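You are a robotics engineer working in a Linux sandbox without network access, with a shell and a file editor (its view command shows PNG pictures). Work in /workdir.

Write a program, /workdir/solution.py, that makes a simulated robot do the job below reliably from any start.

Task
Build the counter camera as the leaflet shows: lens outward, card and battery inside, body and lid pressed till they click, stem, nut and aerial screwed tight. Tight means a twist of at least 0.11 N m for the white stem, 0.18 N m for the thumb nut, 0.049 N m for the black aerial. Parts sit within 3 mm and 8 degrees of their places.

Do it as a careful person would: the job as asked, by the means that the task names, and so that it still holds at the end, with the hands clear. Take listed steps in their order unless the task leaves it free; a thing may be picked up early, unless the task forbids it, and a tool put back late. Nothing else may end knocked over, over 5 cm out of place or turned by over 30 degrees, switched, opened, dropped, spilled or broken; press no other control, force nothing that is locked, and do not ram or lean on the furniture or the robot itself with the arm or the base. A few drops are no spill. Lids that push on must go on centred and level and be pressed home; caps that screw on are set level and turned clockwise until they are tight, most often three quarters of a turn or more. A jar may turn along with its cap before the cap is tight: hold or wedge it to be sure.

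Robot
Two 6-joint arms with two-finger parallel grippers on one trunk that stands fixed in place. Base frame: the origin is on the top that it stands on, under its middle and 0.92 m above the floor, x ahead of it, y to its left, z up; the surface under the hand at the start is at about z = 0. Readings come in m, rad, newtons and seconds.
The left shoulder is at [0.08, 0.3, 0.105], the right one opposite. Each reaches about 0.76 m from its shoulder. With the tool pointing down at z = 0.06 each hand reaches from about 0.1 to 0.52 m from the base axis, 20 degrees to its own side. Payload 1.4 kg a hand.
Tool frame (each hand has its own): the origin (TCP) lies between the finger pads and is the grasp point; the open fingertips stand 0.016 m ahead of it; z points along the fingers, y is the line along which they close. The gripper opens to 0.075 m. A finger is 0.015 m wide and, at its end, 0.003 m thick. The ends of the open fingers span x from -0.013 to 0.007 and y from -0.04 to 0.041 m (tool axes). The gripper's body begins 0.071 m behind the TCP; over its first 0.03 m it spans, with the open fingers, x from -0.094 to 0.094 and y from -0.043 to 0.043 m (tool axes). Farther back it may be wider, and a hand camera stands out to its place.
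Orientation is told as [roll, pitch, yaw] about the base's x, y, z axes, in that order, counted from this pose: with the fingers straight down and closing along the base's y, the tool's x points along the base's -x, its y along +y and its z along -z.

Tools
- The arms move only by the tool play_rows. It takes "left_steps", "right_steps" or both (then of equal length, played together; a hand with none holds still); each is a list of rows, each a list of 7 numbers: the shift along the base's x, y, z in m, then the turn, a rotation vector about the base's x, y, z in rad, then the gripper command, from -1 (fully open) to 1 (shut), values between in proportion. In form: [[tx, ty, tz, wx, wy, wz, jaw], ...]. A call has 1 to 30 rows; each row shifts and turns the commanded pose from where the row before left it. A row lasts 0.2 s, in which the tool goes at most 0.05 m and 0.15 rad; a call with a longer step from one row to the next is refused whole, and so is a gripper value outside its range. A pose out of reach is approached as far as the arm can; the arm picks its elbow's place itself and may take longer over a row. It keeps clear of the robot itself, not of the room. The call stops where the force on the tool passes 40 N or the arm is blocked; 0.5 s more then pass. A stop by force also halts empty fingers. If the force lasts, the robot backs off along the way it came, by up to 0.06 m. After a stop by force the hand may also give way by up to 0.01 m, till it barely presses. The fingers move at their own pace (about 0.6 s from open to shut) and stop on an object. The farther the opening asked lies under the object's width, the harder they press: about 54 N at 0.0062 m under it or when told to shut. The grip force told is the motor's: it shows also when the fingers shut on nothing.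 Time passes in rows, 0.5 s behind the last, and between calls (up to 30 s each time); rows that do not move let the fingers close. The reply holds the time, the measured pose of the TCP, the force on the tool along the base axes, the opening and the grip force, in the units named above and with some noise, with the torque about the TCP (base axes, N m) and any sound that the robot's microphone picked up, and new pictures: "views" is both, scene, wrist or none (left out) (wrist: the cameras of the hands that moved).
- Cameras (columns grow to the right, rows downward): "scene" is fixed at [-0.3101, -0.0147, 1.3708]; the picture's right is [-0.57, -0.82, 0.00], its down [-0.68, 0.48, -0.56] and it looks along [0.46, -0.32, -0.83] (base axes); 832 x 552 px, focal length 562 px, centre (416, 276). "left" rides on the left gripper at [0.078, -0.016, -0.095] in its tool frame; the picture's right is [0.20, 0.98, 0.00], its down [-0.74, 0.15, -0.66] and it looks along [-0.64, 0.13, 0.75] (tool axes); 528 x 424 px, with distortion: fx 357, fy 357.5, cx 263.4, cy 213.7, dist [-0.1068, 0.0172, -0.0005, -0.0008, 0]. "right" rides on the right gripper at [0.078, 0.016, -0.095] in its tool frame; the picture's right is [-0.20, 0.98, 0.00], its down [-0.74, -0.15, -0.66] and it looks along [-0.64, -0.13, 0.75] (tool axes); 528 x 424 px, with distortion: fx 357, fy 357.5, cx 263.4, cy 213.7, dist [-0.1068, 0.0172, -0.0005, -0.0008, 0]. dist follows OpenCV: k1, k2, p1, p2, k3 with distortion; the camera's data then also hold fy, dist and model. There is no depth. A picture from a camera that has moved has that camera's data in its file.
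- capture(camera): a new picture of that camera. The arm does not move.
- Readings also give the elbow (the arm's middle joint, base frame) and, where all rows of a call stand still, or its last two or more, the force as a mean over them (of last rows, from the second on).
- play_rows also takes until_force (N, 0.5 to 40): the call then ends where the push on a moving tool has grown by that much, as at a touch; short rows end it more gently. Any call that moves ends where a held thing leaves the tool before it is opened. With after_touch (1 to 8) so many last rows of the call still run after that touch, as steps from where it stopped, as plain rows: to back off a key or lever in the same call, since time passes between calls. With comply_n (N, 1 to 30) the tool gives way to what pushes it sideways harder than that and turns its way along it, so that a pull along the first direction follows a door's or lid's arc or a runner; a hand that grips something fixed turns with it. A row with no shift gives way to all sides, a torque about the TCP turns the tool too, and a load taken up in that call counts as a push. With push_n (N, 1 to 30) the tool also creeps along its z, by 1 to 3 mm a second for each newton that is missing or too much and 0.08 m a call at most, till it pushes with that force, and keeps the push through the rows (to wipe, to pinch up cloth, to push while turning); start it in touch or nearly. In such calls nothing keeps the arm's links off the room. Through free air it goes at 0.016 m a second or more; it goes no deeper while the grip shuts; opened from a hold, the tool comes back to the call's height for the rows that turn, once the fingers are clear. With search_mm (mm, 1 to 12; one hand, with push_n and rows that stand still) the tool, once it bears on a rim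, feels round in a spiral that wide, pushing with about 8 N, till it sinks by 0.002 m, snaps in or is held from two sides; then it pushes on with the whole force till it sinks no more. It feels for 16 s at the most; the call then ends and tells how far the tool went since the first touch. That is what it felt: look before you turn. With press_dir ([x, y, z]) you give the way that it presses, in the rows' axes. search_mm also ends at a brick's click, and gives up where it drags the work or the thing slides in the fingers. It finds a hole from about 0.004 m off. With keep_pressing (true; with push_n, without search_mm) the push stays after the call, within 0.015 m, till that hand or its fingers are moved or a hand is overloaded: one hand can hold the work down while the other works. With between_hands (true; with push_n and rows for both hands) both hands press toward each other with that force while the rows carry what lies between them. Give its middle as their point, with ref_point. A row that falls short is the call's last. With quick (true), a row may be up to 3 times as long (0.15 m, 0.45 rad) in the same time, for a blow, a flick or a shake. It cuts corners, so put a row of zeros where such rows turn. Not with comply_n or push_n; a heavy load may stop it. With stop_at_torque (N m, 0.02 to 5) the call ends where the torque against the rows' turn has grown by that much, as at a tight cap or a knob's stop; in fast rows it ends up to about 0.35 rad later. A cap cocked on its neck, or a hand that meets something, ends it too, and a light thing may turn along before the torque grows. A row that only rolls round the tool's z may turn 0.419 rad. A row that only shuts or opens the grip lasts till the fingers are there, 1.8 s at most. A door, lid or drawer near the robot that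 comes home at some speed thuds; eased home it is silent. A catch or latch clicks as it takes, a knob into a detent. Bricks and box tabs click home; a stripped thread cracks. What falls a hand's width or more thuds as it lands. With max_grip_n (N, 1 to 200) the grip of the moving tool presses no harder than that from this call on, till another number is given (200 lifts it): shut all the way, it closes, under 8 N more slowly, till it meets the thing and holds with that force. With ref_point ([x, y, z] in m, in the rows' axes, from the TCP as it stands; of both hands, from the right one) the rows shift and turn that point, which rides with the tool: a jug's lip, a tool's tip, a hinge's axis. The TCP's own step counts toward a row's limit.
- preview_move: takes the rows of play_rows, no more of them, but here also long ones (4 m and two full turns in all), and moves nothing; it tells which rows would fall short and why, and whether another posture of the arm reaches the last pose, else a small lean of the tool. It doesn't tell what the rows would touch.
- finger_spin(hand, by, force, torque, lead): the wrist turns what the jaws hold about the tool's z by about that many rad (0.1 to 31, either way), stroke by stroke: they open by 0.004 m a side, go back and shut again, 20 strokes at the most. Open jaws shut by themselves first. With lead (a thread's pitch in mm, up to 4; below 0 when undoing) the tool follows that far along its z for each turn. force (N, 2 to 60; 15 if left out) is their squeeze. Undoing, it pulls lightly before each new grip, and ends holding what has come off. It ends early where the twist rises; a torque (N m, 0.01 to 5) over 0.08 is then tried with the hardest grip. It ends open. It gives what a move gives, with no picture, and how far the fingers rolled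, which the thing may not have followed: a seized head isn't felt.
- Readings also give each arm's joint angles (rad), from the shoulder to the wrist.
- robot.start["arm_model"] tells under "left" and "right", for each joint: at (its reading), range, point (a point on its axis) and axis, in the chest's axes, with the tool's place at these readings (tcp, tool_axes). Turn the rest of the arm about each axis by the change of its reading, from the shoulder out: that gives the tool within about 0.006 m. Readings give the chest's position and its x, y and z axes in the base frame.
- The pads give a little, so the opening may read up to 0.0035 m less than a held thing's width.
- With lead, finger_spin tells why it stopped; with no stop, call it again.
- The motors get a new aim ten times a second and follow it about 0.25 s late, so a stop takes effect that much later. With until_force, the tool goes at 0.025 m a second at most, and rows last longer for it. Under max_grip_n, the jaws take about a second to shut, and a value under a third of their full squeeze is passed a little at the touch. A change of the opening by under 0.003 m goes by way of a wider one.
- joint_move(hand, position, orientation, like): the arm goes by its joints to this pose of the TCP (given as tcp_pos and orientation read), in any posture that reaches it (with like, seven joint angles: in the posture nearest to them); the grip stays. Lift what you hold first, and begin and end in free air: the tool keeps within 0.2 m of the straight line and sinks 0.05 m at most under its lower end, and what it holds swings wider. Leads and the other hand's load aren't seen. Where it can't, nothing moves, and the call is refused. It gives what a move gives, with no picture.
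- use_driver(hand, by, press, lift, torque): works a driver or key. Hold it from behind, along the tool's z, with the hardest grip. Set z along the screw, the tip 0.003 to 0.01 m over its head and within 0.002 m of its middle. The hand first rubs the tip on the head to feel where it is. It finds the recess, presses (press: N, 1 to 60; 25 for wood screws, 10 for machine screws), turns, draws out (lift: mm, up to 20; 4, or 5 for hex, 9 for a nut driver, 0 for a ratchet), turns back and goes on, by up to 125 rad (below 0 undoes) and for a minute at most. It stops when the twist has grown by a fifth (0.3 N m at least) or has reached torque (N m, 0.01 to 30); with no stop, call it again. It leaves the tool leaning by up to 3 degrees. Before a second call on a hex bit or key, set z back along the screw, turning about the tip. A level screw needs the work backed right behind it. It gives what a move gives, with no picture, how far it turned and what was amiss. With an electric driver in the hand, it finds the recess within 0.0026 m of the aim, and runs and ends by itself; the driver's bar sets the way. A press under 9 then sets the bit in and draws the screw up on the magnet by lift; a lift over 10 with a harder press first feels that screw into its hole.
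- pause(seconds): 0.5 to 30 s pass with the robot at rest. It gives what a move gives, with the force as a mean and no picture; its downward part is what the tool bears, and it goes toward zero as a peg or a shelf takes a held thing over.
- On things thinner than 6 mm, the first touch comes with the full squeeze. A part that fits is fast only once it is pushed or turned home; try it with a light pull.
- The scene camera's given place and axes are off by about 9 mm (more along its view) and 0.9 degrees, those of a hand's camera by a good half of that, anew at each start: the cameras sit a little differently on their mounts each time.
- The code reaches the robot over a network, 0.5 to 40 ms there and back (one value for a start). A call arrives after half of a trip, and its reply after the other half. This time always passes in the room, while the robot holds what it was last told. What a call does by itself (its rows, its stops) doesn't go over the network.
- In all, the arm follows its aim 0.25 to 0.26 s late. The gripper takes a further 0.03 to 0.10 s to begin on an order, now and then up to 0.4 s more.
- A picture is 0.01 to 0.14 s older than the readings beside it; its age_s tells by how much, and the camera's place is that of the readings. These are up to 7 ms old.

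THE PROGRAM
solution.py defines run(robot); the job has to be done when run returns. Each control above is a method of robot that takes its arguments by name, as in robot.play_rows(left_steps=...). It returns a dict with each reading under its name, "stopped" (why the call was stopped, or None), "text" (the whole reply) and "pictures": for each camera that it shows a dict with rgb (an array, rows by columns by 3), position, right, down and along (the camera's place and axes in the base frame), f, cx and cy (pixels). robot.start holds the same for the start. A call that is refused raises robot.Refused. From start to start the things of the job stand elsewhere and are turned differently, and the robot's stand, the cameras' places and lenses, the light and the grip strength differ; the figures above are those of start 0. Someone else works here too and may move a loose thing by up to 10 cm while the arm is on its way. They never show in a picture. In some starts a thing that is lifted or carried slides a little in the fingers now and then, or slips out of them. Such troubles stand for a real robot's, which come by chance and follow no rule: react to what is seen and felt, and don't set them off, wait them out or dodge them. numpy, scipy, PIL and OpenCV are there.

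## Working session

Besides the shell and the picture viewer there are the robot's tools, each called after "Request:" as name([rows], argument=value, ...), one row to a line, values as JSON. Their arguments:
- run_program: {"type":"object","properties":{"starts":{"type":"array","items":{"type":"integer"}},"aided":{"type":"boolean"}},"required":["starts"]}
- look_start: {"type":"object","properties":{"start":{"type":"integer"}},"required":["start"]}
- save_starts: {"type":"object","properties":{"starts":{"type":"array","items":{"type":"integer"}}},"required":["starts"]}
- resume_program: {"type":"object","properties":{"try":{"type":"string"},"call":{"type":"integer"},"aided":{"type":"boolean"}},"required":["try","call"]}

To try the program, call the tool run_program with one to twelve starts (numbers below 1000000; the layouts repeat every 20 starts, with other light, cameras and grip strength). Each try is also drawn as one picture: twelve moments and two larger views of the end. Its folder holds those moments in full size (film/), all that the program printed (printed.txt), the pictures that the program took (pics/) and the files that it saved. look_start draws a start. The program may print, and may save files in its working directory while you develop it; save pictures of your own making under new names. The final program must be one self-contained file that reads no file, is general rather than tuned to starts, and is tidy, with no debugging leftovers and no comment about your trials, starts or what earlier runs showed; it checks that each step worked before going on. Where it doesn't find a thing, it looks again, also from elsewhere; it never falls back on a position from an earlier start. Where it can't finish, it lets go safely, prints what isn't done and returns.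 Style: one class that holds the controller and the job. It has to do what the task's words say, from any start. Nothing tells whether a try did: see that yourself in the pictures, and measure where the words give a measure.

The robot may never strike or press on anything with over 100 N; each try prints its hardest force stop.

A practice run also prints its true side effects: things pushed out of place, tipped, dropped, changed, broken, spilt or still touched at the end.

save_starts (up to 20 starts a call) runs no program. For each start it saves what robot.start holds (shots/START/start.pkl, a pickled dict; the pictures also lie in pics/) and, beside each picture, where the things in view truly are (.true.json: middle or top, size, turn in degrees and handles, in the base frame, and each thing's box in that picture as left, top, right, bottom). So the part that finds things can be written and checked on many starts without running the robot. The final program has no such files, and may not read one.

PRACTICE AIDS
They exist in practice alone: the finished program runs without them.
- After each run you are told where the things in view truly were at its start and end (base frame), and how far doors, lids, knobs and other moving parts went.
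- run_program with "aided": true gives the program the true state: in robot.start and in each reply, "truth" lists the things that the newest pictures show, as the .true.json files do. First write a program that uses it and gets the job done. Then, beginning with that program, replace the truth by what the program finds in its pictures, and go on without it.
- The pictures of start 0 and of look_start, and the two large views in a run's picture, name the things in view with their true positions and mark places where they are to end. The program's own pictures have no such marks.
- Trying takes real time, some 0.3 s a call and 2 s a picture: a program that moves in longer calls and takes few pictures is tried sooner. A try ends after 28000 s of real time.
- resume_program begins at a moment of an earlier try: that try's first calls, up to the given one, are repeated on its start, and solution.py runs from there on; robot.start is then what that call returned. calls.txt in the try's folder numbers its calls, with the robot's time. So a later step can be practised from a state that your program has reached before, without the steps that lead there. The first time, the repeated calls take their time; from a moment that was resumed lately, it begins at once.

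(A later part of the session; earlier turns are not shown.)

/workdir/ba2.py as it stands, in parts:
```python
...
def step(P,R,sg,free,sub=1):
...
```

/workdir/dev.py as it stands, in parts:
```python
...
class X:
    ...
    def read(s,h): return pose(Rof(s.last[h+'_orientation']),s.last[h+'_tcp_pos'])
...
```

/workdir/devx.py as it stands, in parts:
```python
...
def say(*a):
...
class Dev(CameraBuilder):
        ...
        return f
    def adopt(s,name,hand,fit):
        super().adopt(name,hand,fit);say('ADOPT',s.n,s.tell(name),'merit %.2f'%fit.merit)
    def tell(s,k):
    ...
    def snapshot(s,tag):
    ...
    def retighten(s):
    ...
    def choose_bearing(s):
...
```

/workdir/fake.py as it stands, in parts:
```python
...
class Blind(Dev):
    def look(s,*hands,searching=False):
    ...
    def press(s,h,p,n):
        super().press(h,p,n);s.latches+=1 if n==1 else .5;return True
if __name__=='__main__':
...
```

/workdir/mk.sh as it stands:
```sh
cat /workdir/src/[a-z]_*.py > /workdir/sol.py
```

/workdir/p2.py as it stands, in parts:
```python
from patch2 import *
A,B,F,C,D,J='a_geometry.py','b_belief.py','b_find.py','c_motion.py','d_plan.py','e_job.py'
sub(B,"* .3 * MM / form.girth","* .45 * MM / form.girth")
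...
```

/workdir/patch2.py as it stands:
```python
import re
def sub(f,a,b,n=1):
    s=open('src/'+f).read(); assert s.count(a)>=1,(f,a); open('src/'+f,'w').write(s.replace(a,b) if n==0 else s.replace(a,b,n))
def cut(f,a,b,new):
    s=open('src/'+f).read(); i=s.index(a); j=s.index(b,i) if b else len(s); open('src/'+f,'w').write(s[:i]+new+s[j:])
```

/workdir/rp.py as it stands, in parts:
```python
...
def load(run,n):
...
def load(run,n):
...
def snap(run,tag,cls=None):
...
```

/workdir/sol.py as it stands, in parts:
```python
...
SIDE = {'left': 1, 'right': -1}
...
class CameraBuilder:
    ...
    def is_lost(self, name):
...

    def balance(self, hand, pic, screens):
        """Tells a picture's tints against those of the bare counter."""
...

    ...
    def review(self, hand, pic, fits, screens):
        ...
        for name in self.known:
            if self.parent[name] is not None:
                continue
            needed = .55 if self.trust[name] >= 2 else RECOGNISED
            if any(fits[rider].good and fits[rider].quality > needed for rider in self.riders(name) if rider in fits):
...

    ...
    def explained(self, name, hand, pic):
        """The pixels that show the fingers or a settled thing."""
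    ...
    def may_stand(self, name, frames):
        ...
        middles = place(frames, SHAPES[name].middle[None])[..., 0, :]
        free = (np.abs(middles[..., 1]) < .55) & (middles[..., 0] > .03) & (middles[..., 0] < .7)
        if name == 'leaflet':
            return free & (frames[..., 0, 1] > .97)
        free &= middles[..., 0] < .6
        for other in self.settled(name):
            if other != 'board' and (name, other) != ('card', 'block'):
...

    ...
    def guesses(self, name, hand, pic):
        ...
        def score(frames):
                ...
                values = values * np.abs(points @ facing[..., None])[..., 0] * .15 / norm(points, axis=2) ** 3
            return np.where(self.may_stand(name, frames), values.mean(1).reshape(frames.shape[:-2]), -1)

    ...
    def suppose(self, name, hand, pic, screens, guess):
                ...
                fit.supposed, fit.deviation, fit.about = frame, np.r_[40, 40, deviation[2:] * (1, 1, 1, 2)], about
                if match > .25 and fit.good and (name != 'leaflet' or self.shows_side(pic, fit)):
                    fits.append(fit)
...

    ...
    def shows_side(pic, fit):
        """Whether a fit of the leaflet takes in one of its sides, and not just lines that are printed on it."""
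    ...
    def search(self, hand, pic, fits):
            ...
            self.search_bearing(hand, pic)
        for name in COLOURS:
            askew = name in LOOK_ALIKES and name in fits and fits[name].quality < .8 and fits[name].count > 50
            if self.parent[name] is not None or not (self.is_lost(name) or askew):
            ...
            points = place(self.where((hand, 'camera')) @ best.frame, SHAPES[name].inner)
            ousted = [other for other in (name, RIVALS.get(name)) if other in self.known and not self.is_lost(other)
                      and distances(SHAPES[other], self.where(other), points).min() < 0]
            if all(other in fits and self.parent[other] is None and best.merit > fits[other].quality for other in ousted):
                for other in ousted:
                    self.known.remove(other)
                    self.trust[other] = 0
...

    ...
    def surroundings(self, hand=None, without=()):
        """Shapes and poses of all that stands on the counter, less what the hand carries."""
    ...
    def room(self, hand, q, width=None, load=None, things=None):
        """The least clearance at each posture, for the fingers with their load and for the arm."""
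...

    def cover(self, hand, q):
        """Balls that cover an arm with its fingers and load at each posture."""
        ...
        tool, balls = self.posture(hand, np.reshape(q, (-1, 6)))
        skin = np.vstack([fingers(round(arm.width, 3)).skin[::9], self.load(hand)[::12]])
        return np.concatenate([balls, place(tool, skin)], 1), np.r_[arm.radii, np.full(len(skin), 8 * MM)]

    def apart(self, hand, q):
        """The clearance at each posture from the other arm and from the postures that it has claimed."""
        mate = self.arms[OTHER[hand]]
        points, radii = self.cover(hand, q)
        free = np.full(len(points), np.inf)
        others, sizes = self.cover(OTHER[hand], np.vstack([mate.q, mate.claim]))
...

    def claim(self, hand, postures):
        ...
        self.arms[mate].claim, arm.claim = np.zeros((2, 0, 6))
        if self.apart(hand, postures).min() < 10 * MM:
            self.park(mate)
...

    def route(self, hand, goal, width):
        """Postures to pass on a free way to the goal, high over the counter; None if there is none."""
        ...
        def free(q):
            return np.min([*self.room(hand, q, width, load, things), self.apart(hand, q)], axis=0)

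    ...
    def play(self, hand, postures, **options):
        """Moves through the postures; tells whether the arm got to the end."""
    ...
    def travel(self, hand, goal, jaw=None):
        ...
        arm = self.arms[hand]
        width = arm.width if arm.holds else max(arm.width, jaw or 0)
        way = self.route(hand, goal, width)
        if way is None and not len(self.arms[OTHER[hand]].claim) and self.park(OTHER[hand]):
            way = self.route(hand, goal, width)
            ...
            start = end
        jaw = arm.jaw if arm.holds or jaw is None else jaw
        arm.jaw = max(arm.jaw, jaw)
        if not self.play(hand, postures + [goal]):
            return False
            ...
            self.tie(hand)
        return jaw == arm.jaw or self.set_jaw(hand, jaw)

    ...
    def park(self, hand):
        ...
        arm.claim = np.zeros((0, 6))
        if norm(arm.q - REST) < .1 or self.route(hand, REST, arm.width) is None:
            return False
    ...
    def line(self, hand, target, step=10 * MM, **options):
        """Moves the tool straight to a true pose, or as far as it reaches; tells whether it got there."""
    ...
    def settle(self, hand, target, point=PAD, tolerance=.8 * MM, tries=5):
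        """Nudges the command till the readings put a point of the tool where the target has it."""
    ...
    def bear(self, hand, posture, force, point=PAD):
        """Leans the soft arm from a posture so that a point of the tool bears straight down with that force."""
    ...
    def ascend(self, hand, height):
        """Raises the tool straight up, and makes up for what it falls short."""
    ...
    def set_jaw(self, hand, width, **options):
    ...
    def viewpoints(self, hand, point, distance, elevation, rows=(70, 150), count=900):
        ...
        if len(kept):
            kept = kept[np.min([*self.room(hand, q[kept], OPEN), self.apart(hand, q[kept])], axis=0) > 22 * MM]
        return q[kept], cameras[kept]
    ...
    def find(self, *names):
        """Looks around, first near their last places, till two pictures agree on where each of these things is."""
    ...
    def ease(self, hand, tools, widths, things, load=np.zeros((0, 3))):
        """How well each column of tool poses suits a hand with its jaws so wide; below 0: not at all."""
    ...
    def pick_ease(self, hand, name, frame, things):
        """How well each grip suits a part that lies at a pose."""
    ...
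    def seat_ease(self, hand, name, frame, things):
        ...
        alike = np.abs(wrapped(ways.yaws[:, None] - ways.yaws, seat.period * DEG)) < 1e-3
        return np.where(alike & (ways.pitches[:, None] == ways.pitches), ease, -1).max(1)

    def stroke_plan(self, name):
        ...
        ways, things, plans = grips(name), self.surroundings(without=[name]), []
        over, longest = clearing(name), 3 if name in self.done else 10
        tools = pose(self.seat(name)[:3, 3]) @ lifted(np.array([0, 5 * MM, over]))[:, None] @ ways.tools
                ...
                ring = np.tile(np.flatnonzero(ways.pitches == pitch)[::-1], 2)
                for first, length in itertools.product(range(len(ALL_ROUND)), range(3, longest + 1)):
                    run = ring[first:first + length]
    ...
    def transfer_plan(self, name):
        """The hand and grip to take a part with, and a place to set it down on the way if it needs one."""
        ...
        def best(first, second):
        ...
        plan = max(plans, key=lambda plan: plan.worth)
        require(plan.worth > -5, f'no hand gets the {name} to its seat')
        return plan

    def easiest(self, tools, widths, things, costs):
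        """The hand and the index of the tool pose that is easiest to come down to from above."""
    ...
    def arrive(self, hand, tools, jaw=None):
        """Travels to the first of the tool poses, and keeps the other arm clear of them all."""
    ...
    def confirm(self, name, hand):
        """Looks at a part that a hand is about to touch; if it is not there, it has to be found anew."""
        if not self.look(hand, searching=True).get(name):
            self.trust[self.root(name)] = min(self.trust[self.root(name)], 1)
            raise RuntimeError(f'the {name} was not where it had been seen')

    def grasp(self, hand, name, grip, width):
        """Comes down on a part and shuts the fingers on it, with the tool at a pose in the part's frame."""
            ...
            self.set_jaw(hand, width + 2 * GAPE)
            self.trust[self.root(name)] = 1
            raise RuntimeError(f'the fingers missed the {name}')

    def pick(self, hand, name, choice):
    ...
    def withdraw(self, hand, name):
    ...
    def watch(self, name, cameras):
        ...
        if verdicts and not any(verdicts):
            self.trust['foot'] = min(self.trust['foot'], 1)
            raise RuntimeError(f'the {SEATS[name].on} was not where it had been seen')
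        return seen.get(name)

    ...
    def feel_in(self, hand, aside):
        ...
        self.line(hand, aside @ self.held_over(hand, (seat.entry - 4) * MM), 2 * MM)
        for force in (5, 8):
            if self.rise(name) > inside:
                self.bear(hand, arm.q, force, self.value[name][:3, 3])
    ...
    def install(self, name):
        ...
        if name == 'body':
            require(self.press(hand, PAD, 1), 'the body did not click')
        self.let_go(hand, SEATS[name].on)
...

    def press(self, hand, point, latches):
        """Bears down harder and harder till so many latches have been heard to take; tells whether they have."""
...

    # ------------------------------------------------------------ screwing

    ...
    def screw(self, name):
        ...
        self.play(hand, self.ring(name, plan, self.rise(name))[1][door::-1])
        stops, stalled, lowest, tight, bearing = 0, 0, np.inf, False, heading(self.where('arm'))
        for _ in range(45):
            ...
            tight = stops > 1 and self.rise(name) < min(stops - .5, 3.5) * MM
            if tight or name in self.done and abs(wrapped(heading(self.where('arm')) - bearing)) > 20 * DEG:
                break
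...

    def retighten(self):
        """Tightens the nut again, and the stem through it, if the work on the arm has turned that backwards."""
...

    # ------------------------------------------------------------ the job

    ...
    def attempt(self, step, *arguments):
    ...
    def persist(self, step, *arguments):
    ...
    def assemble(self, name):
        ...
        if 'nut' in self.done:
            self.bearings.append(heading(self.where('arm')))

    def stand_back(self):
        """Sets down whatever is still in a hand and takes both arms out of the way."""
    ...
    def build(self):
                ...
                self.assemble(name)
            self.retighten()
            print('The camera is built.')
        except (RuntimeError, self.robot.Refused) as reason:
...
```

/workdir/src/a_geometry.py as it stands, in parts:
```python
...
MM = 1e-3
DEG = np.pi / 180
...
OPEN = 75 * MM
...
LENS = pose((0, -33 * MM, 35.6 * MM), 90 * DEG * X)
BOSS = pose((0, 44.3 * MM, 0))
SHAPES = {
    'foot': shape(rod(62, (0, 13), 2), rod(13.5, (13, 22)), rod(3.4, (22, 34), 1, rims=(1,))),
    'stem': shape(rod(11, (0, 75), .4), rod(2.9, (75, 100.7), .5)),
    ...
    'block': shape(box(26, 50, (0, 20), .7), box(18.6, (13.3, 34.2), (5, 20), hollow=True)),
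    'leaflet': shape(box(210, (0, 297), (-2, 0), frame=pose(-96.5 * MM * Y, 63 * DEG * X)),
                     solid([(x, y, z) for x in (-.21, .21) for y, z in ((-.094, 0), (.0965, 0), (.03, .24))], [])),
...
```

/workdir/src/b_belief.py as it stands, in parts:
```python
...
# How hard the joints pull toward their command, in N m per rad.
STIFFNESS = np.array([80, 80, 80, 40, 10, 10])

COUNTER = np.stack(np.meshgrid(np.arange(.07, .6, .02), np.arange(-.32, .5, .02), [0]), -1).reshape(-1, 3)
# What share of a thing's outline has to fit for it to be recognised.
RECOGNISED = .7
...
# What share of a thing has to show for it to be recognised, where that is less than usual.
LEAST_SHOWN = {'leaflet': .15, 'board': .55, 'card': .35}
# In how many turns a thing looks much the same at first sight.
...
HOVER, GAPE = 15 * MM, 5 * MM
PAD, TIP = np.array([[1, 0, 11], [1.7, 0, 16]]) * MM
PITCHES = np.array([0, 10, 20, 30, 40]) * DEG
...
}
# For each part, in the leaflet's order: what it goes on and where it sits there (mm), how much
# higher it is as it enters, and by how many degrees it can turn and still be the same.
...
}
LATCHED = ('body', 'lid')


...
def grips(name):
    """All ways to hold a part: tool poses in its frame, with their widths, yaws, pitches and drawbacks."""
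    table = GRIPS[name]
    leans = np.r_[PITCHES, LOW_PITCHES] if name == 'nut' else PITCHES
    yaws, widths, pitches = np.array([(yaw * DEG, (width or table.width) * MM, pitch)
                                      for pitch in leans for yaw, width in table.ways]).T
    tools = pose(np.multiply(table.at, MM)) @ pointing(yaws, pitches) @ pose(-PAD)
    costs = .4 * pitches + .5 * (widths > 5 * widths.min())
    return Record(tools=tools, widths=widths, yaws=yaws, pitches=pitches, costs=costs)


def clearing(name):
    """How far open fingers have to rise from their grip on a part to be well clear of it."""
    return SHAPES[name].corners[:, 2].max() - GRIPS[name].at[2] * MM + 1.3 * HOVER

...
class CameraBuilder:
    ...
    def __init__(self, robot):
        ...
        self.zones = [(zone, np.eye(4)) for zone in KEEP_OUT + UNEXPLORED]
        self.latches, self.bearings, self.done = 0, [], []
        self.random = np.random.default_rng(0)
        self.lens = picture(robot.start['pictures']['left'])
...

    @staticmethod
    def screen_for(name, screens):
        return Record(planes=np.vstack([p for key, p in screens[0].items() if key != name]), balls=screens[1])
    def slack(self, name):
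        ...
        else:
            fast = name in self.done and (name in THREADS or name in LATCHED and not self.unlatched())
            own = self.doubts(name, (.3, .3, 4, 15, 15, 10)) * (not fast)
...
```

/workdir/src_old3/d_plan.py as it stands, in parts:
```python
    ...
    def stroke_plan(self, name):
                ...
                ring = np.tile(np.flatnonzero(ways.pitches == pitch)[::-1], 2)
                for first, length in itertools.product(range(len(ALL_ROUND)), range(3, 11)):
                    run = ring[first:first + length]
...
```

```bash
cd /workdir; cp -r src src_old5; cp sol.py sol_old5.py; cp soldev.py solution.py; cat > p1.py <<'E'
from patch2 import *
# ---- leaflet by vote
sub('a_geometry.py',"BOSS = pose((0, 44.3 * MM, 0))\n","BOSS = pose((0, 44.3 * MM, 0))\nSHEET = pose(-96.5 * MM * Y, 63 * DEG * X) @ pose(148.5 * MM * Y)\n")
sub('a_geometry.py',"box(210, (0, 297), (-2, 0), frame=pose(-96.5 * MM * Y, 63 * DEG * X))","box(210, 148.5, (-2, 0), frame=SHEET)")
sub('b_belief.py',"LEAST_SHOWN = {'leaflet': .15, 'board': .55, 'card': .35}","LEAST_SHOWN = {'board': .55, 'card': .35}")
sub('b_belief.py',"# What share of a thing's outline has to fit for it","""# The places among which the leaflet is sought: behind the parts, facing the robot.
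LEAFLET_PLACES = np.array([pose((x, y, 0), yaw * DEG * Z) for x in np.arange(.46, .7, .012)
                           for y in np.arange(-.2, .2, .015) for yaw in range(-102, -77, 4)])
# What share of a thing's outline has to fit for it""")
sub('b_belief.py',"self.latches, self.bearings, self.done = 0, [], []","self.latches, self.bearings, self.done = 0, [], []\n        self.votes = np.zeros(len(LEAFLET_PLACES))")
sub('b_find.py',"            if self.parent[name] is not None:\n                continue\n            needed","            if self.parent[name] is not None or name == 'leaflet':\n                continue\n            needed")
sub('b_find.py',"""        free = (np.abs(middles[..., 1]) < .55) & (middles[..., 0] > .03) & (middles[..., 0] < .7)
        if name == 'leaflet':
            return free & (frames[..., 0, 1] > .97)
        free &= middles[..., 0] < .6
""","""        free = (np.abs(middles[..., 1]) < .55) & (middles[..., 0] > .03) & (middles[..., 0] < .6)
""")
cut('b_find.py',"            if name == 'leaflet':\n                facing","            return np.where(self.may_stand","")
sub('b_find.py',"if match > .25 and fit.good and (name != 'leaflet' or self.shows_side(pic, fit)):","if match > .25 and fit.good:")
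cut('b_find.py',"    @staticmethod\n    def shows_side","    def adopt",'''    def poll_leaflet(self, hand, pic):
        """Lets a picture's white pixels vote on the place of the leaflet, of which a picture never shows all."""
        white = cv2.morphologyEx(likeness('leaflet', pic.tints), cv2.MORPH_CLOSE, np.ones((21, 21)))[::14, ::14]
        voting = ~self.explained('leaflet', hand, pic)[::14, ::14]
        cameras = (inv(LEAFLET_PLACES @ SHEET) @ self.where((hand, 'camera'))).astype(np.float32)
        sight = cameras[:, :3, :3] @ rays(pic, 14 * np.argwhere(voting)[:, ::-1]).T.astype(np.float32)
        lengths = -cameras[:, 2, 3:] / np.minimum(sight[:, 2], -1e-6)
        across, up = (np.abs(cameras[:, k, 3:] + lengths * sight[:, k]) for k in (0, 1))
        self.votes += ((lengths > 0) & (across < 210 * MM) & (up < 148.5 * MM)) @ (white[voting] - .3)
        if np.ptp(LEAFLET_PLACES[self.votes > self.votes.max() - 8, :2, 3], axis=0).max() < 32 * MM:
            self.believe('leaflet', None, LEAFLET_PLACES[self.votes.argmax()], (12, 12, .3, 2, 2, 50))
            self.trust['leaflet'] = 4

''')
sub('b_find.py',"        for name in COLOURS:\n","        if 'leaflet' not in self.known:\n            self.poll_leaflet(hand, pic)\n        for name in list(COLOURS)[1:]:\n")
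# ---- rivals
cut('b_find.py',"            ousted = [other","                for other in ousted:","""            ousted = [other for other in (name, RIVALS.get(name))
                      if other in self.known and distances(SHAPES[other], self.where(other), points).min() < 0]
            if all(self.parent[other] is None and (self.is_lost(other) or other in fits and best.merit > fits[other].quality)
                   for other in ousted):
""")
# ---- spare grips
sub('b_belief.py',"# For each part, in the leaflet's order","""# Grips that serve only to carry a part to where it can be taken better.
SPARE_GRIPS = {'arm': [Record(at=(0, y, 8), ways=[(90, 48.8), (270, 48.8)]) for y in (-15, -42)]}
# For each part, in the leaflet's order""")
cut('b_belief.py',"    table = GRIPS[name]\n","def clearing",'''    leans = np.r_[PITCHES, LOW_PITCHES] if name == 'nut' else PITCHES
    ways = np.array([(*table.at, width or table.width, yaw * DEG, pitch, table is not GRIPS[name])
                     for table in [GRIPS[name], *SPARE_GRIPS.get(name, [])]
                     for pitch in leans for yaw, width in table.ways])
    widths, (yaws, pitches, spare) = ways[:, 3] * MM, ways[:, 4:].T
    tools = pose(ways[:, :3] * MM) @ pointing(yaws, pitches) @ pose(-PAD)
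    costs = .4 * pitches + .5 * (widths > 5 * widths.min())
    return Record(tools=tools, widths=widths, yaws=yaws, pitches=pitches, spare=spare > 0, costs=costs)


''')
sub('d_plan.py',"        return np.where(alike & (ways.pitches[:, None] == ways.pitches), ease, -1).max(1)","        alike &= (ways.pitches[:, None] == ways.pitches) & ~ways.spare[:, None] & ~ways.spare\n        return np.where(alike, ease, -1).max(1)")
sub('d_plan.py',"        require(plan.worth > -5, f'no hand gets the {name} to its seat')\n","        if plan.worth < -5:\n            self.distrust(name, f'no hand gets the {name} to its seat')\n")
sub('b_find.py',"    def balance(self","""    def distrust(self, name, complaint):
        \"\"\"Breaks off a step, and sees to it that a thing is looked for again before the next try.\"\"\"
        self.trust[self.root(name)] = min(self.trust[self.root(name)], 1)
        raise RuntimeError(complaint)

    def balance(self""")
sub('e_job.py',"""            self.trust[self.root(name)] = min(self.trust[self.root(name)], 1)
            raise RuntimeError(f'the {name} was not where it had been seen')
""","""            self.distrust(name, f'the {name} was not where it had been seen')
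""")
sub('e_job.py',"""            self.trust[self.root(name)] = 1
            raise RuntimeError(f'the fingers missed the {name}')
""","""            self.distrust(name, f'the fingers missed the {name}')
""")
sub('e_job.py',"""            self.trust['foot'] = min(self.trust['foot'], 1)
            raise RuntimeError(f'the {SEATS[name].on} was not where it had been seen')
""","""            self.distrust('foot', f'the {SEATS[name].on} was not where it had been seen')
""")
# ---- stiffness
sub('b_belief.py',"[80, 80, 80, 40, 10, 10]","[80, 80, 80, 10, 10, 10]")
sub('e_job.py',"        for force in (5, 8):\n","        for force in (3, 5) if name == 'aerial' else (5, 8):\n")
# ---- arms apart
sub('c_motion.py',"def cover(self, hand, q):","def cover(self, hand, q, width=None):")
sub('c_motion.py',"skin = np.vstack([fingers(round(arm.width, 3)).skin[::9]","skin = np.vstack([fingers(round(width or arm.width, 3)).skin[::9]")
sub('c_motion.py',"def apart(self, hand, q):","def apart(self, hand, q, width=None):")
sub('c_motion.py',"points, radii = self.cover(hand, q)\n","points, radii = self.cover(hand, q, width)\n")
sub('c_motion.py',"if self.apart(hand, postures).min() < 10 * MM:","if self.apart(hand, postures, OPEN).min() < 30 * MM:")
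sub('c_motion.py',"self.apart(hand, q[kept])]","self.apart(hand, q[kept], OPEN)]")
sub('c_motion.py',"def route(self, hand, goal, width):","def route(self, hand, goal):")
sub('c_motion.py',"self.room(hand, q, width, load, things), self.apart","self.room(hand, q, arm.width, load, things), self.apart")
sub('c_motion.py',"""        width = arm.width if arm.holds else max(arm.width, jaw or 0)
        way = self.route(hand, goal, width)
""","""        way = self.route(hand, goal)
""")
sub('c_motion.py',"            way = self.route(hand, goal, width)","            way = self.route(hand, goal)")
sub('c_motion.py',"""        jaw = arm.jaw if arm.holds or jaw is None else jaw
        arm.jaw = max(arm.jaw, jaw)
""","")
sub('c_motion.py',"return jaw == arm.jaw or self.set_jaw(hand, jaw)","return bool(arm.holds) or jaw in (None, arm.jaw) or self.set_jaw(hand, jaw)")
sub('c_motion.py',"self.route(hand, REST, arm.width) is None","self.route(hand, REST) is None")
# ---- latches
sub('b_belief.py',"LATCHED = ('body', 'lid')\n","""# For each part with a latch: the spots at which the fingertips press it, and the forces in N, step by step.
LATCHES = {
    'body': Record(spots=[(-18, 24, 61), (18, 24, 61)], forces=(3, 6, 9)),
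    'lid': Record(spots=[(0, 0, 23)], forces=(4, 8, 12, 15, 18, 20)),
}
""")
sub('b_belief.py',"name in LATCHED and","name in LATCHES and")
sub('e_job.py',"require(self.press(hand, PAD, 1), 'the body did not click')","require(self.press(hand, PAD, LATCHES['lid'].forces), 'the body did not click')")
cut('e_job.py',"    def press(self","    # ------------------------------------------------------------ screwing",'''    def press(self, hand, point, forces):
        """Bears down harder and harder till a latch is heard to take; tells whether one has."""
        posture, start, latches = self.arms[hand].q, self.where(hand), self.latches
        for force in forces:
            if self.latches > latches or norm(np.diff(place(np.array([start, self.where(hand)]), point[None])[:, 0, :2], axis=0)) > 6 * MM:
                break
            self.bear(hand, posture, force, point)
        self.bear(hand, self.arms[hand].q, 0)
        return self.latches > latches

    def point_at(self, name, spots):
        """Brings the tips of shut fingers to the easiest of some spots near a part; returns the hand and its pose there."""
        self.find('foot')
        yaws, pitches = np.array(list(itertools.product(np.arange(12) * 30 * DEG, PITCHES))).T
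        tools = (pose(spots)[:, None] @ pointing(yaws, pitches) @ pose(-TIP)).reshape(-1, 4, 4)
        hand, choice = self.easiest(self.where(name) @ tools, MM, self.surroundings(), np.tile(pitches, len(spots)))
        tool = tools[choice]
        self.arrive(hand, lifted(np.array([2.5 * HOVER, 0])) @ self.where(name) @ tool, 0)
        self.confirm(name, hand)
        self.line(hand, self.where(name) @ tool)
        self.confirm(name, hand)
        self.settle(hand, self.where(name) @ tool, TIP, 1.5 * MM, 3)
        return hand, tool

    def tap(self, name):
        """Presses a part into its latch with the fingertips, which cannot pry at it."""
        hand, tool = self.point_at(name, np.multiply(LATCHES[name].spots, MM) + 3 * MM * Z)
        self.line(hand, lifted(-4 * MM) @ self.where(name) @ tool)
        self.press(hand, TIP, LATCHES[name].forces)
        self.ascend(hand, 2.5 * HOVER)

    def rearm(self, handle, height):
        """Lifts a part a little and sets it back, without which a latch that has let go does not take again."""
        self.find('foot')
        ways, things = grips(handle), self.surroundings(without=[handle])
        hand, choice = self.easiest(self.where(handle) @ ways.tools, ways.widths + 2 * GAPE, things, ways.costs)
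        self.grasp(hand, handle, ways.tools[choice], ways.widths[choice])
        self.set_jaw(hand, 0, max_grip_n=40)
        posture, start = self.arms[hand].q, self.where(hand)[2, 3]
        for force in range(4, 14):
            if self.unlatched() and self.where(hand)[2, 3] < start + height:
                self.bear(hand, posture, -force)
        self.bear(hand, posture, 0)
        if self.unlatched():
            self.press(hand, PAD, (3,) if handle == 'aerial' else (4, 7, 10))
        self.set_jaw(hand, ways.widths[choice] + 2 * GAPE)
        self.withdraw(hand, handle)

    def unlatched(self):
        return self.latches < sum(name in self.mounted for name in LATCHES)

    def latch(self):
        """Sees to it that the body and the lid, as far as they are on, have clicked and not come loose since."""
        remedies = [('body', 0), ('aerial', 8), ('body', 0), ('body', 5), ('lid', 0), ('lid', 5), ('lid', 0)]
        for name, lift in [('lid', 0)] * ('lid' not in self.done) + remedies:
            if self.unlatched() and name in self.mounted:
                self.attempt(*(self.rearm, name, lift * MM) if lift else (self.tap, name))
        require(not self.unlatched(), 'a latch did not take')

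''')
cut('e_job.py',"    def retighten(self):","    # ------------------------------------------------------------ the job",'''    def swivel(self):
        """By how much the work on the arm has turned it backwards, and the stem with it, since the nut was tightened."""
        self.bearings.append(heading(self.where('arm')))
        return wrapped(self.bearings[-1] - np.array(self.bearings)).max()

    def swing_back(self):
        """Pushes the side of the body clockwise round the stem till that is hard against its stop again."""
        hand, tool = self.point_at('body', np.array([(-38, y, 48) for y in (-20, 0, 20)]) * MM)
        axis, start = self.where('stem'), self.where('body') @ tool
        lever = norm(place(inv(axis) @ start, TIP[None])[0, :2])
        turns = np.arange(0, self.swivel() + 15 * MM / lever, 2 * DEG)
        circling = place(axis @ yawed(-turns) @ inv(axis) @ start, TIP[None])[:, 0]
        postures = self.joints_for(hand, pose(circling - circling[0]) @ start, self.arms[hand].q)[0]
        self.play(hand, postures)
        self.play(hand, postures[:-6:-1])
        self.value['arm'] = yawed(-self.swivel()) @ self.value['arm']
        self.loosen('arm', (0, 0, 0, 0, 0, 100), BOSS)
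        self.ascend(hand, 4 * HOVER)

    def secure(self):
        """Looks the finished camera over: its latches have to hold and its stem still has to be tight."""
        self.latch()
        self.trust['foot'] = 1
        self.find('foot')
        if self.swivel() > 4 * DEG:
            self.swing_back()
            raise RuntimeError('the stem had come loose')

''')
sub('e_job.py',"if tight or name in self.done and abs(wrapped(heading(self.where('arm')) - bearing)) > 20 * DEG:","if tight:")
sub('e_job.py',"stops, stalled, lowest, tight, bearing = 0, 0, np.inf, False, heading(self.where('arm'))","stops, stalled, lowest, tight = 0, 0, np.inf, False")
sub('d_plan.py',"over, longest = clearing(name), 3 if name in self.done else 10","over = clearing(name)")
sub('d_plan.py',"range(3, longest + 1)","range(3, 11)")
sub('e_job.py',"            self.bearings.append(heading(self.where('arm')))\n\n    def stand_back","            self.swivel()\n\n    def stand_back")
sub('e_job.py',"            self.retighten()\n","            self.persist(self.secure)\n")
E
python3 p1.py && sh mk.sh && grep -n "LATCHED\|retighten" sol.py devx.py fake.py
```

```text
devx.py:70:    def retighten(s):
devx.py:71:        s.snapshot('retighten');say('BEARINGS',np.array(s.bearings)/DEG);super().retighten();say('FINAL',s.yaws())
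devx.py:88:            s.retighten();_print('The camera is built.')
fake.py:48:    def retighten(s):
fake.py:49:        s.bearings[0]-=.2;super().retighten()
```

```bash
cd /workdir; cat > p1.py <<'E'
from patch2 import *
cut('e_job.py',"    def swing_back(self):","    def secure(self):",'''    def swing_back(self):
        """Drags the lid clockwise round the stem with the fingertips, till the stem is as tight as it was."""
        hand = self.touch('lid', [(10, 0, 23)])
        axis, start, swivel = self.where('stem'), self.where(hand), self.swivel()

        def turned():
            x, y, _ = place(inv(axis) @ np.array([start, self.where(hand)]), TIP[None])[:, 0].T
            return -wrapped(np.diff(np.arctan2(y, x))[0])

        for turn in np.arange(0, swivel + 12 * DEG, 2 * DEG):
            if turned() < swivel - DEG:
                target = axis @ yawed(-turn) @ inv(axis) @ start
                self.bear(hand, self.joints_for(hand, target, self.arms[hand].q)[0], 9, TIP)
        self.value['arm'] = yawed(-turned()) @ self.value['arm']
        self.loosen('arm', (0, 0, 0, 0, 0, 60), BOSS)
        self.bear(hand, self.arms[hand].q, 0)
        self.ascend(hand, 2.5 * HOVER)

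''')
cut('e_job.py',"    def press(self","    def rearm(self",'''    def press(self, hand, point, forces):
        """Bears down harder and harder till a latch is heard to take, or the tool drifts; tells whether one has."""
        posture, start, latches = self.arms[hand].q, self.where(hand), self.latches
        for force in forces:
            drift = (self.where(hand) - start)[:2] @ np.r_[point, 1]
            if self.latches <= latches and norm(drift) < 6 * MM:
                self.bear(hand, posture, force, point)
        self.bear(hand, self.arms[hand].q, 0)
        return self.latches > latches

    def touch(self, name, spots):
        """Sets the tips of shut fingers on the easiest of some spots on top of a part; returns the hand."""
        self.find('foot')
        yaws, pitches = np.array(list(itertools.product(np.arange(12) * 30 * DEG, PITCHES))).T
        tools = (pose(np.multiply(spots, MM) + 3 * MM * Z)[:, None] @ pointing(yaws, pitches) @ pose(-TIP)).reshape(-1, 4, 4)
        hand, choice = self.easiest(self.where(name) @ tools, MM, self.surroundings(), np.tile(pitches, len(spots)))
        self.arrive(hand, lifted(np.array([2.5 * HOVER, 0])) @ self.where(name) @ tools[choice], 0)
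        self.confirm(name, hand)
        self.line(hand, self.where(name) @ tools[choice])
        self.look(hand)
        self.settle(hand, self.where(name) @ tools[choice], TIP, 1.5 * MM, 3)
        self.line(hand, lifted(-4 * MM) @ self.where(name) @ tools[choice])
        return hand

    def tap(self, name):
        """Presses a part into its latch with the fingertips, which cannot pry at it."""
        hand = self.touch(name, LATCHES[name].spots)
        self.press(hand, TIP, LATCHES[name].forces)
        self.ascend(hand, 2.5 * HOVER)

''')
E
python3 p1.py && sh mk.sh && python3 - <<'E'
s=open('/workdir/devx.py').read()
s=s.replace("""    def retighten(s):
        s.snapshot('retighten');say('BEARINGS',np.array(s.bearings)/DEG);super().retighten();say('FINAL',s.yaws())
""","""    def secure(s):
        s.snapshot('secure');super().secure();say('BEARINGS',np.array(s.bearings)/DEG);say('FINAL',s.yaws())
    def tap(s,name):
        say('TAP',s.n,name);super().tap(name)
    def swing_back(s):
        say('SWING',s.n,np.array(s.bearings)/DEG);super().swing_back()
    def poll_leaflet(s,h,pic):
        super().poll_leaflet(h,pic)
        if 'leaflet' in s.known:say('ADOPT',s.n,s.tell('leaflet'))
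""").replace("s.retighten();_print","s.persist(s.secure);_print")
open('/workdir/devx.py','w').write(s)
s=open('/workdir/fake.py').read()
s=s.replace("""    def retighten(s):
        s.bearings[0]-=.2;super().retighten()
""","""    def secure(s):
        if not hasattr(s,'k'):s.k=1;s.bearings[0]-=.2;s.latches-=1
        super().secure()
""").replace("super().press(h,p,n);s.latches+=1 if n==1 else .5;return True","super().press(h,p,n);s.latches+=1 if len(n)>3 else .25;return True")
open('/workdir/fake.py','w').write(s)
E
export OMP_NUM_THREADS=1; (time python3 fake.py 0) 2>&1 | tail -5 & (python3 sv.py sol 14 021_start36 021_start41 021_start38 021_start42 2>&1 | tail); wait; grep -v "^#\|glance" /tmp/fk0/log.txt | tail -32 | cut -c1-150
```

```text
Traceback (most recent call last):
  File "/workdir/sv.py", line 8, in <module>
    s=int(run.split('start')[1]);st=pickle.load(open(f'shots/{s}/start.pkl','rb'));c=CameraBuilder(Record(start=st));t=time.time()
                                                ~~~~^^^^^^^^^^^^^^^^^^^^^^^^^^^^^
FileNotFoundError: [Errno 2] No such file or directory: 'shots/36/start.pkl'
The camera is built.

real	0m51.601s
user	0m49.802s
sys	0m1.639s
=== snapshot battery call 126 t226 cpu33
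PICK 126 right battery yaw 0 pitch 40
FEEL 137 battery [ 0.  -0.  47.5  0.   0.  -0. ] True 1 -> [ 0.  -0.  40.5]
DONE battery [319  78 156] y-120 t0 rise 2.0 foot 0 stem-foot 0 arm-stem 0 nut-stem 0
=== snapshot lid call 141 t254 cpu41
PICK 141 left lid yaw 90 pitch 30
FEEL 154 lid [-0. -0.  9. -0.  0. -0.] True 1 -> [-0. -0.  2.]
TAP 157 lid
DONE lid [325  74 177] y-120 t0 rise 2.0 foot 0 stem-foot 0 arm-stem 0 nut-stem 0
=== snapshot aerial call 165 t295 cpu45
PICK 165 left aerial yaw 0 pitch 40
FEEL 175 aerial [-0.  -0.  14.5 -0.  -0.   0. ] True 1 -> [-0.  -0.   7.5]
stroke 189 aerial 8 False sq14 rise 4.0 foot None
stroke 194 aerial 8 False sq14 rise 0.0 foot None
DONE aerial [358  56 208] y-120 t0 rise 0.0 foot 0 stem-foot 0 arm-stem 0 nut-stem 0 aerial-body 0
=== snapshot secure call 196 t351 cpu49
TAP 196 body
PRINT Setback: no hand has room to get there
=== snapshot back196 call 196 t351 cpu49
REARM 196 aerial 0.008
TAP 209 body
PRINT Setback: no hand has room to get there
=== snapshot back209 call 209 t368 cpu49
REARM 210 body 0.005
TAP 222 lid
SWING 230 [-131.5 -120.  -120.  -120.  -120.  -120.  -120. ]
PRINT Setback: the stem had come loose
=== snapshot back242 call 242 t410 cpu51
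=== snapshot secure call 243 t411 cpu51
BEARINGS [-131.5 -120.  -120.  -120.  -120.  -120.  -120.  -120.  -131.5]
FINAL foot 0 stem-foot 0 arm-stem 0 nut-stem 0 aerial-body 0
PRINT The camera is built.
```

```bash
cd /workdir; export OMP_NUM_THREADS=1; ls runs/*/snap_retighten.pkl; cat > t1.py <<'E'
from rp import *
for f in sorted(glob.glob('runs/0[12]*/snap_retighten.pkl'))+['/tmp/fk0/snap_secure.pkl']:
    c=CameraBuilder(Record(start=pickle.load(open('shots/0/start.pkl','rb'))));c.__dict__.update(pickle.load(open(f,'rb')))
    out=[]
    for spots in([(-18,24,61),(18,24,61)],[(-22,25,61),(22,25,61)],[(-24,25,61),(24,25,61)],[(-22,29,61),(22,29,61)]):
      for P in (PITCHES,np.r_[PITCHES,LOW_PITCHES]):
        yaws, pitches = np.array(list(itertools.product(np.arange(24) * 15 * DEG, P))).T
        tools = (pose(np.multiply(spots, MM) + 3 * MM * Z)[:, None] @ pointing(yaws, pitches) @ pose(-TIP)).reshape(-1, 4, 4)
        T=lifted(np.array([0, HOVER, 2.5 * HOVER]))[:, None]@c.where('body')@tools
        e=np.array([c.ease(h,T,MM,c.surroundings()) for h in SIDE]);out.append('%d/%.2f'%((e>0).sum(),e.max()))
    print(f[5:18],*out)
E
python3 t1.py
```

```text
runs/019_start29/snap_retighten.pkl
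runs/019_start32/snap_retighten.pkl
runs/019_start35/snap_retighten.pkl
runs/021_start37/snap_retighten.pkl
runs/021_start38/snap_retighten.pkl
runs/021_start39/snap_retighten.pkl
runs/021_start40/snap_retighten.pkl
runs/021_start42/snap_retighten.pkl
runs/021_start43/snap_retighten.pklTraceback (most recent call last):
  File "/workdir/t1.py", line 10, in <module>
    e=np.array([c.ease(h,T,MM,c.surroundings()) for h in SIDE]);out.append('%d/%.2f'%((e>0).sum(),e.max()))
                ~~~~~~^^^^^^^^^^^^^^^^^^^^^^^^^
  File "/workdir/sol.py", line 1457, in ease
    ease[~self.is_sound(hand, q).all(0)] = -1
          ~~~~~~~~~~~~~^^^^^^^^^
  File "/workdir/sol.py", line 1149, in is_sound
    away = norm(q[..., None, :] - self.arms[hand].refused, axis=-1)
                                  ^^^^^^^^^^^^^^^^^^^^^^^
AttributeError: 'types.SimpleNamespace' object has no attribute 'refused'
```

```bash
cd /workdir; export OMP_NUM_THREADS=1; sed -i "s/    out=\[\]/    out=[]\n    for a in c.arms.values():a.refused=np.zeros((0,6))/" t1.py; python3 t1.py
```

```text
019_start29/s 0/-0.00 0/-0.00 4/0.17 4/0.17 9/0.19 9/0.19 0/-0.00 0/-0.00
019_start32/s 0/-0.00 0/-0.00 1/0.04 1/0.04 4/0.19 4/0.19 0/-0.00 0/-0.00
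019_start35/s 0/-0.00 0/-0.00 0/-0.00 0/-0.00 8/0.19 8/0.19 0/-0.00 0/-0.00
021_start37/s 0/-0.00 0/-0.00 0/-0.00 0/-0.00 5/0.19 5/0.19 1/0.05 1/0.05
021_start38/s 0/-0.00 0/-0.00 1/0.11 1/0.11 5/0.19 5/0.19 2/0.02 2/0.02
021_start39/s 0/-0.00 0/-0.00 1/0.02 1/0.02 5/0.19 5/0.19 0/-0.00 0/-0.00
021_start40/s 0/-0.00 0/-0.00 0/-0.00 0/-0.00 5/0.19 5/0.19 0/-0.00 0/-0.00
021_start42/s 0/-0.00 0/-0.00 1/0.07 1/0.07 4/0.25 4/0.25 3/0.10 3/0.10
021_start43/s 0/-0.00 0/-0.00 0/-0.00 0/-0.00 5/0.19 5/0.19 1/0.19 1/0.19
fk0/snap_secu 0/-0.00 0/-0.00 1/0.05 1/0.05 5/0.19 5/0.19 0/-0.00 0/-0.00
```

Request:
save_starts(starts=[36,37,38,39,40,41,42,43])

```text
shots/36: start.pkl, pics/000_scene.true.json, pics/000_right.true.json, pics/000_left.true.json
shots/37: start.pkl, pics/000_scene.true.json, pics/000_right.true.json, pics/000_left.true.json
shots/38: start.pkl, pics/000_scene.true.json, pics/000_right.true.json, pics/000_left.true.json
shots/39: start.pkl, pics/000_scene.true.json, pics/000_right.true.json, pics/000_left.true.json
shots/40: start.pkl, pics/000_scene.true.json, pics/000_right.true.json, pics/000_left.true.json
shots/41: start.pkl, pics/000_scene.true.json, pics/000_right.true.json, pics/000_left.true.json
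shots/42: start.pkl, pics/000_scene.true.json, pics/000_right.true.json, pics/000_left.true.json
shots/43: start.pkl, pics/000_scene.true.json, pics/000_right.true.json, pics/000_left.true.json
```

```bash
cd /workdir; export OMP_NUM_THREADS=1; python3 - <<'E'
from patch2 import *
sub('b_belief.py',"[[1, 0, 11], [1.7, 0, 16]]","[[1, 0, 11], [6, 0, 16]]")
E
sh mk.sh; sed -i 's/for spots in(.*):$/for spots in([(-18,24,61),(18,24,61)],[(-21,25,61),(21,25,61)],[(-23,24,61),(23,24,61)],[(-22,28,61),(22,28,61)]):/' t1.py; python3 t1.py & python3 sv.py sol 14 021_start36 021_start41 021_start38 021_start42 2>&1 | tail; wait
```

```text
019_start29/s 4/0.58 25/0.63 7/0.69 33/0.69 6/0.59 33/0.63 10/0.69 36/0.69
019_start32/s 3/0.44 27/0.63 6/0.69 38/0.69 6/0.45 36/0.63 9/0.69 44/0.69
019_start35/s 5/0.65 43/0.66 8/0.69 55/0.69 7/0.68 53/0.68 11/0.69 60/0.69
021_start37/s 2/0.42 27/0.63 4/0.66 38/0.66 4/0.41 38/0.63 7/0.69 41/0.69
021_start38/s 2/0.48 35/0.63 6/0.69 48/0.69 4/0.49 45/0.63 10/0.69 54/0.69
021_start39/s 2/0.41 17/0.62 3/0.66 23/0.66 5/0.41 23/0.62 6/0.69 30/0.69
021_start40/s 2/0.44 17/0.62 4/0.69 27/0.69 5/0.45 26/0.62 8/0.69 35/0.69
021_start42/s 3/0.44 46/0.63 5/0.69 56/0.69 5/0.44 55/0.63 8/0.69 62/0.69
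021_start43/s 3/0.51 22/0.63 5/0.69 29/0.69 5/0.50 31/0.63 8/0.69 35/0.69
fk0/snap_secu 2/0.44 19/0.62 4/0.69 28/0.69 5/0.44 26/0.62 7/0.69 33/0.69
021_start36 n14 done@None t25 mean [-5.8  2.4 -0.2] spread 2.9 all 5.22 surp [6.2 7.4] 11:body ['body']
021_start41 n10 done@None t24 mean [-8.5 -6.8 -0.2] spread 5.1 all 3.63 surp [3.4 6.7] 3:lid(BAD d294 y23 m0.76) 4:lid(BAD d301 y71 m0.83) 7:body ['lid']
021_start38 n14 done@None t19 mean [-16.9   3.7  -0.3] spread 1.8 all 3.52 surp [ 4.7 12.1] 2:body ['card', 'lid']
021_start42 n14 done@None t20 mean [-0.6  1.6 -0.4] spread 1.3 all 3.21 surp [4.5 6.9] 0:lid(BAD d410 y4 m0.77) 3:body ['card', 'board']
```

```bash
cd /workdir; export OMP_NUM_THREADS=1; python3 - <<'E'
from patch2 import *
sub('b_belief.py',"[(-18, 24, 61), (18, 24, 61)]","[(-21, 25, 61), (21, 25, 61)]")
sub('e_job.py',"np.arange(12) * 30 * DEG, PITCHES))).T","np.arange(24) * 15 * DEG, np.r_[PITCHES, LOW_PITCHES]))).T")
E
sh mk.sh; cat > t2.py <<'E'
from rp import *
c=snap('021_start41','arm');c.known.remove('lid');print(c.known,c.where('arm')[:3,3],heading(c.where('arm'))/DEG)
th=c.surroundings(without=['arm'])
for h in SIDE:print(h,c.pick_ease(h,'arm',c.where('arm'),th))
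c.known.append('lid');c.value['lid']=pose((.2,-.2,0));c.choose_bearing();p=c.transfer_plan('arm');print(p)
E
python3 t2.py;  python3 fake.py 12;  grep -v "^#\|glance" /tmp/fk12/log.txt | tail -12 | cut -c1-150
```

```text
['leaflet', 'stem', 'aerial', 'board', 'battery', 'body', 'foot', 'arm', 'block', 'nut', 'card'] [0.2 0.3 0. ] 94.16475230171736
left [-4.2 -4.2 -4.2 -5.2 -1.8 -4.1 -2.9 -1.2 -0.4 -0.5 -4.2 -4.2 -4.2 -4.2 -2.  -5.4 -3.2 -1.2 -1.3 -1.  -4.2 -4.2 -4.2 -4.2 -4.2 -5.6 -3.2 -2.2 -2.  -1.2 -4.2 -4.2 -4.2 -4.2 -4.2 -5.3 -3.1 -3.1 -2.4 -1.1 -4.2 -4.2 -4.2
 -4.2 -4.2 -0.7 -3.7 -3.7 -3.4 -0.2 -4.2  1.  -4.2  0.3 -4.2 -0.3 -4.2 -0.5 -4.2 -0.6 -4.2  1.  -4.2  1.  -4.2  1.  -4.2  0.7 -4.2  0.5]
right [-4.2 -4.2 -4.2 -4.2 -4.2 -4.2 -4.2 -4.2 -4.2 -4.2 -4.2 -4.2 -4.2 -4.2 -4.2 -4.2 -4.2 -4.2 -4.2 -4.2 -4.2 -4.2 -4.2 -4.2 -4.2 -4.2 -4.2 -4.2 -4.2 -4.2 -4.2 -4.2 -4.2 -4.2 -4.2 -4.2 -4.2 -4.2 -4.2 -3.4 -4.2 -4.2 -4.2
 -4.2 -4.2 -4.2 -4.2 -4.2 -4.7 -4.7 -4.2 -4.2 -4.2 -4.2 -4.2 -4.2 -4.2 -4.2 -4.2 -4.2 -4.2 -4.2 -4.2 -4.2 -4.2 -4.2 -4.2 -4.2 -4.2 -4.2]
namespace(hand='left', choice=np.int64(61), worth=np.float64(0.07268609066708065), relay=array([[-0.6, -0.8,  0. ,  0.2],
       [ 0.8, -0.6,  0. ,  0.1],
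       [ 0. ,  0. ,  1. ,  0. ],
       [ 0. ,  0. ,  0. ,  1. ]]))
The camera is built.
=== snapshot secure call 205 t353 cpu48
TAP 205 body
REARM 213 aerial 0.008
TAP 226 body
REARM 233 body 0.005
SWING 248 [-161.5 -150.  -150.  -150.  -150.  -150.  -150. ]
PRINT Setback: the stem had come loose
=== snapshot back263 call 263 t439 cpu57
=== snapshot secure call 263 t439 cpu57
BEARINGS [-161.5 -150.  -150.  -150.  -150.  -150.  -150.  -150.  -162.1]
FINAL foot 0 stem-foot 0 arm-stem 0 nut-stem 0 aerial-body 0
PRINT The camera is built.
```

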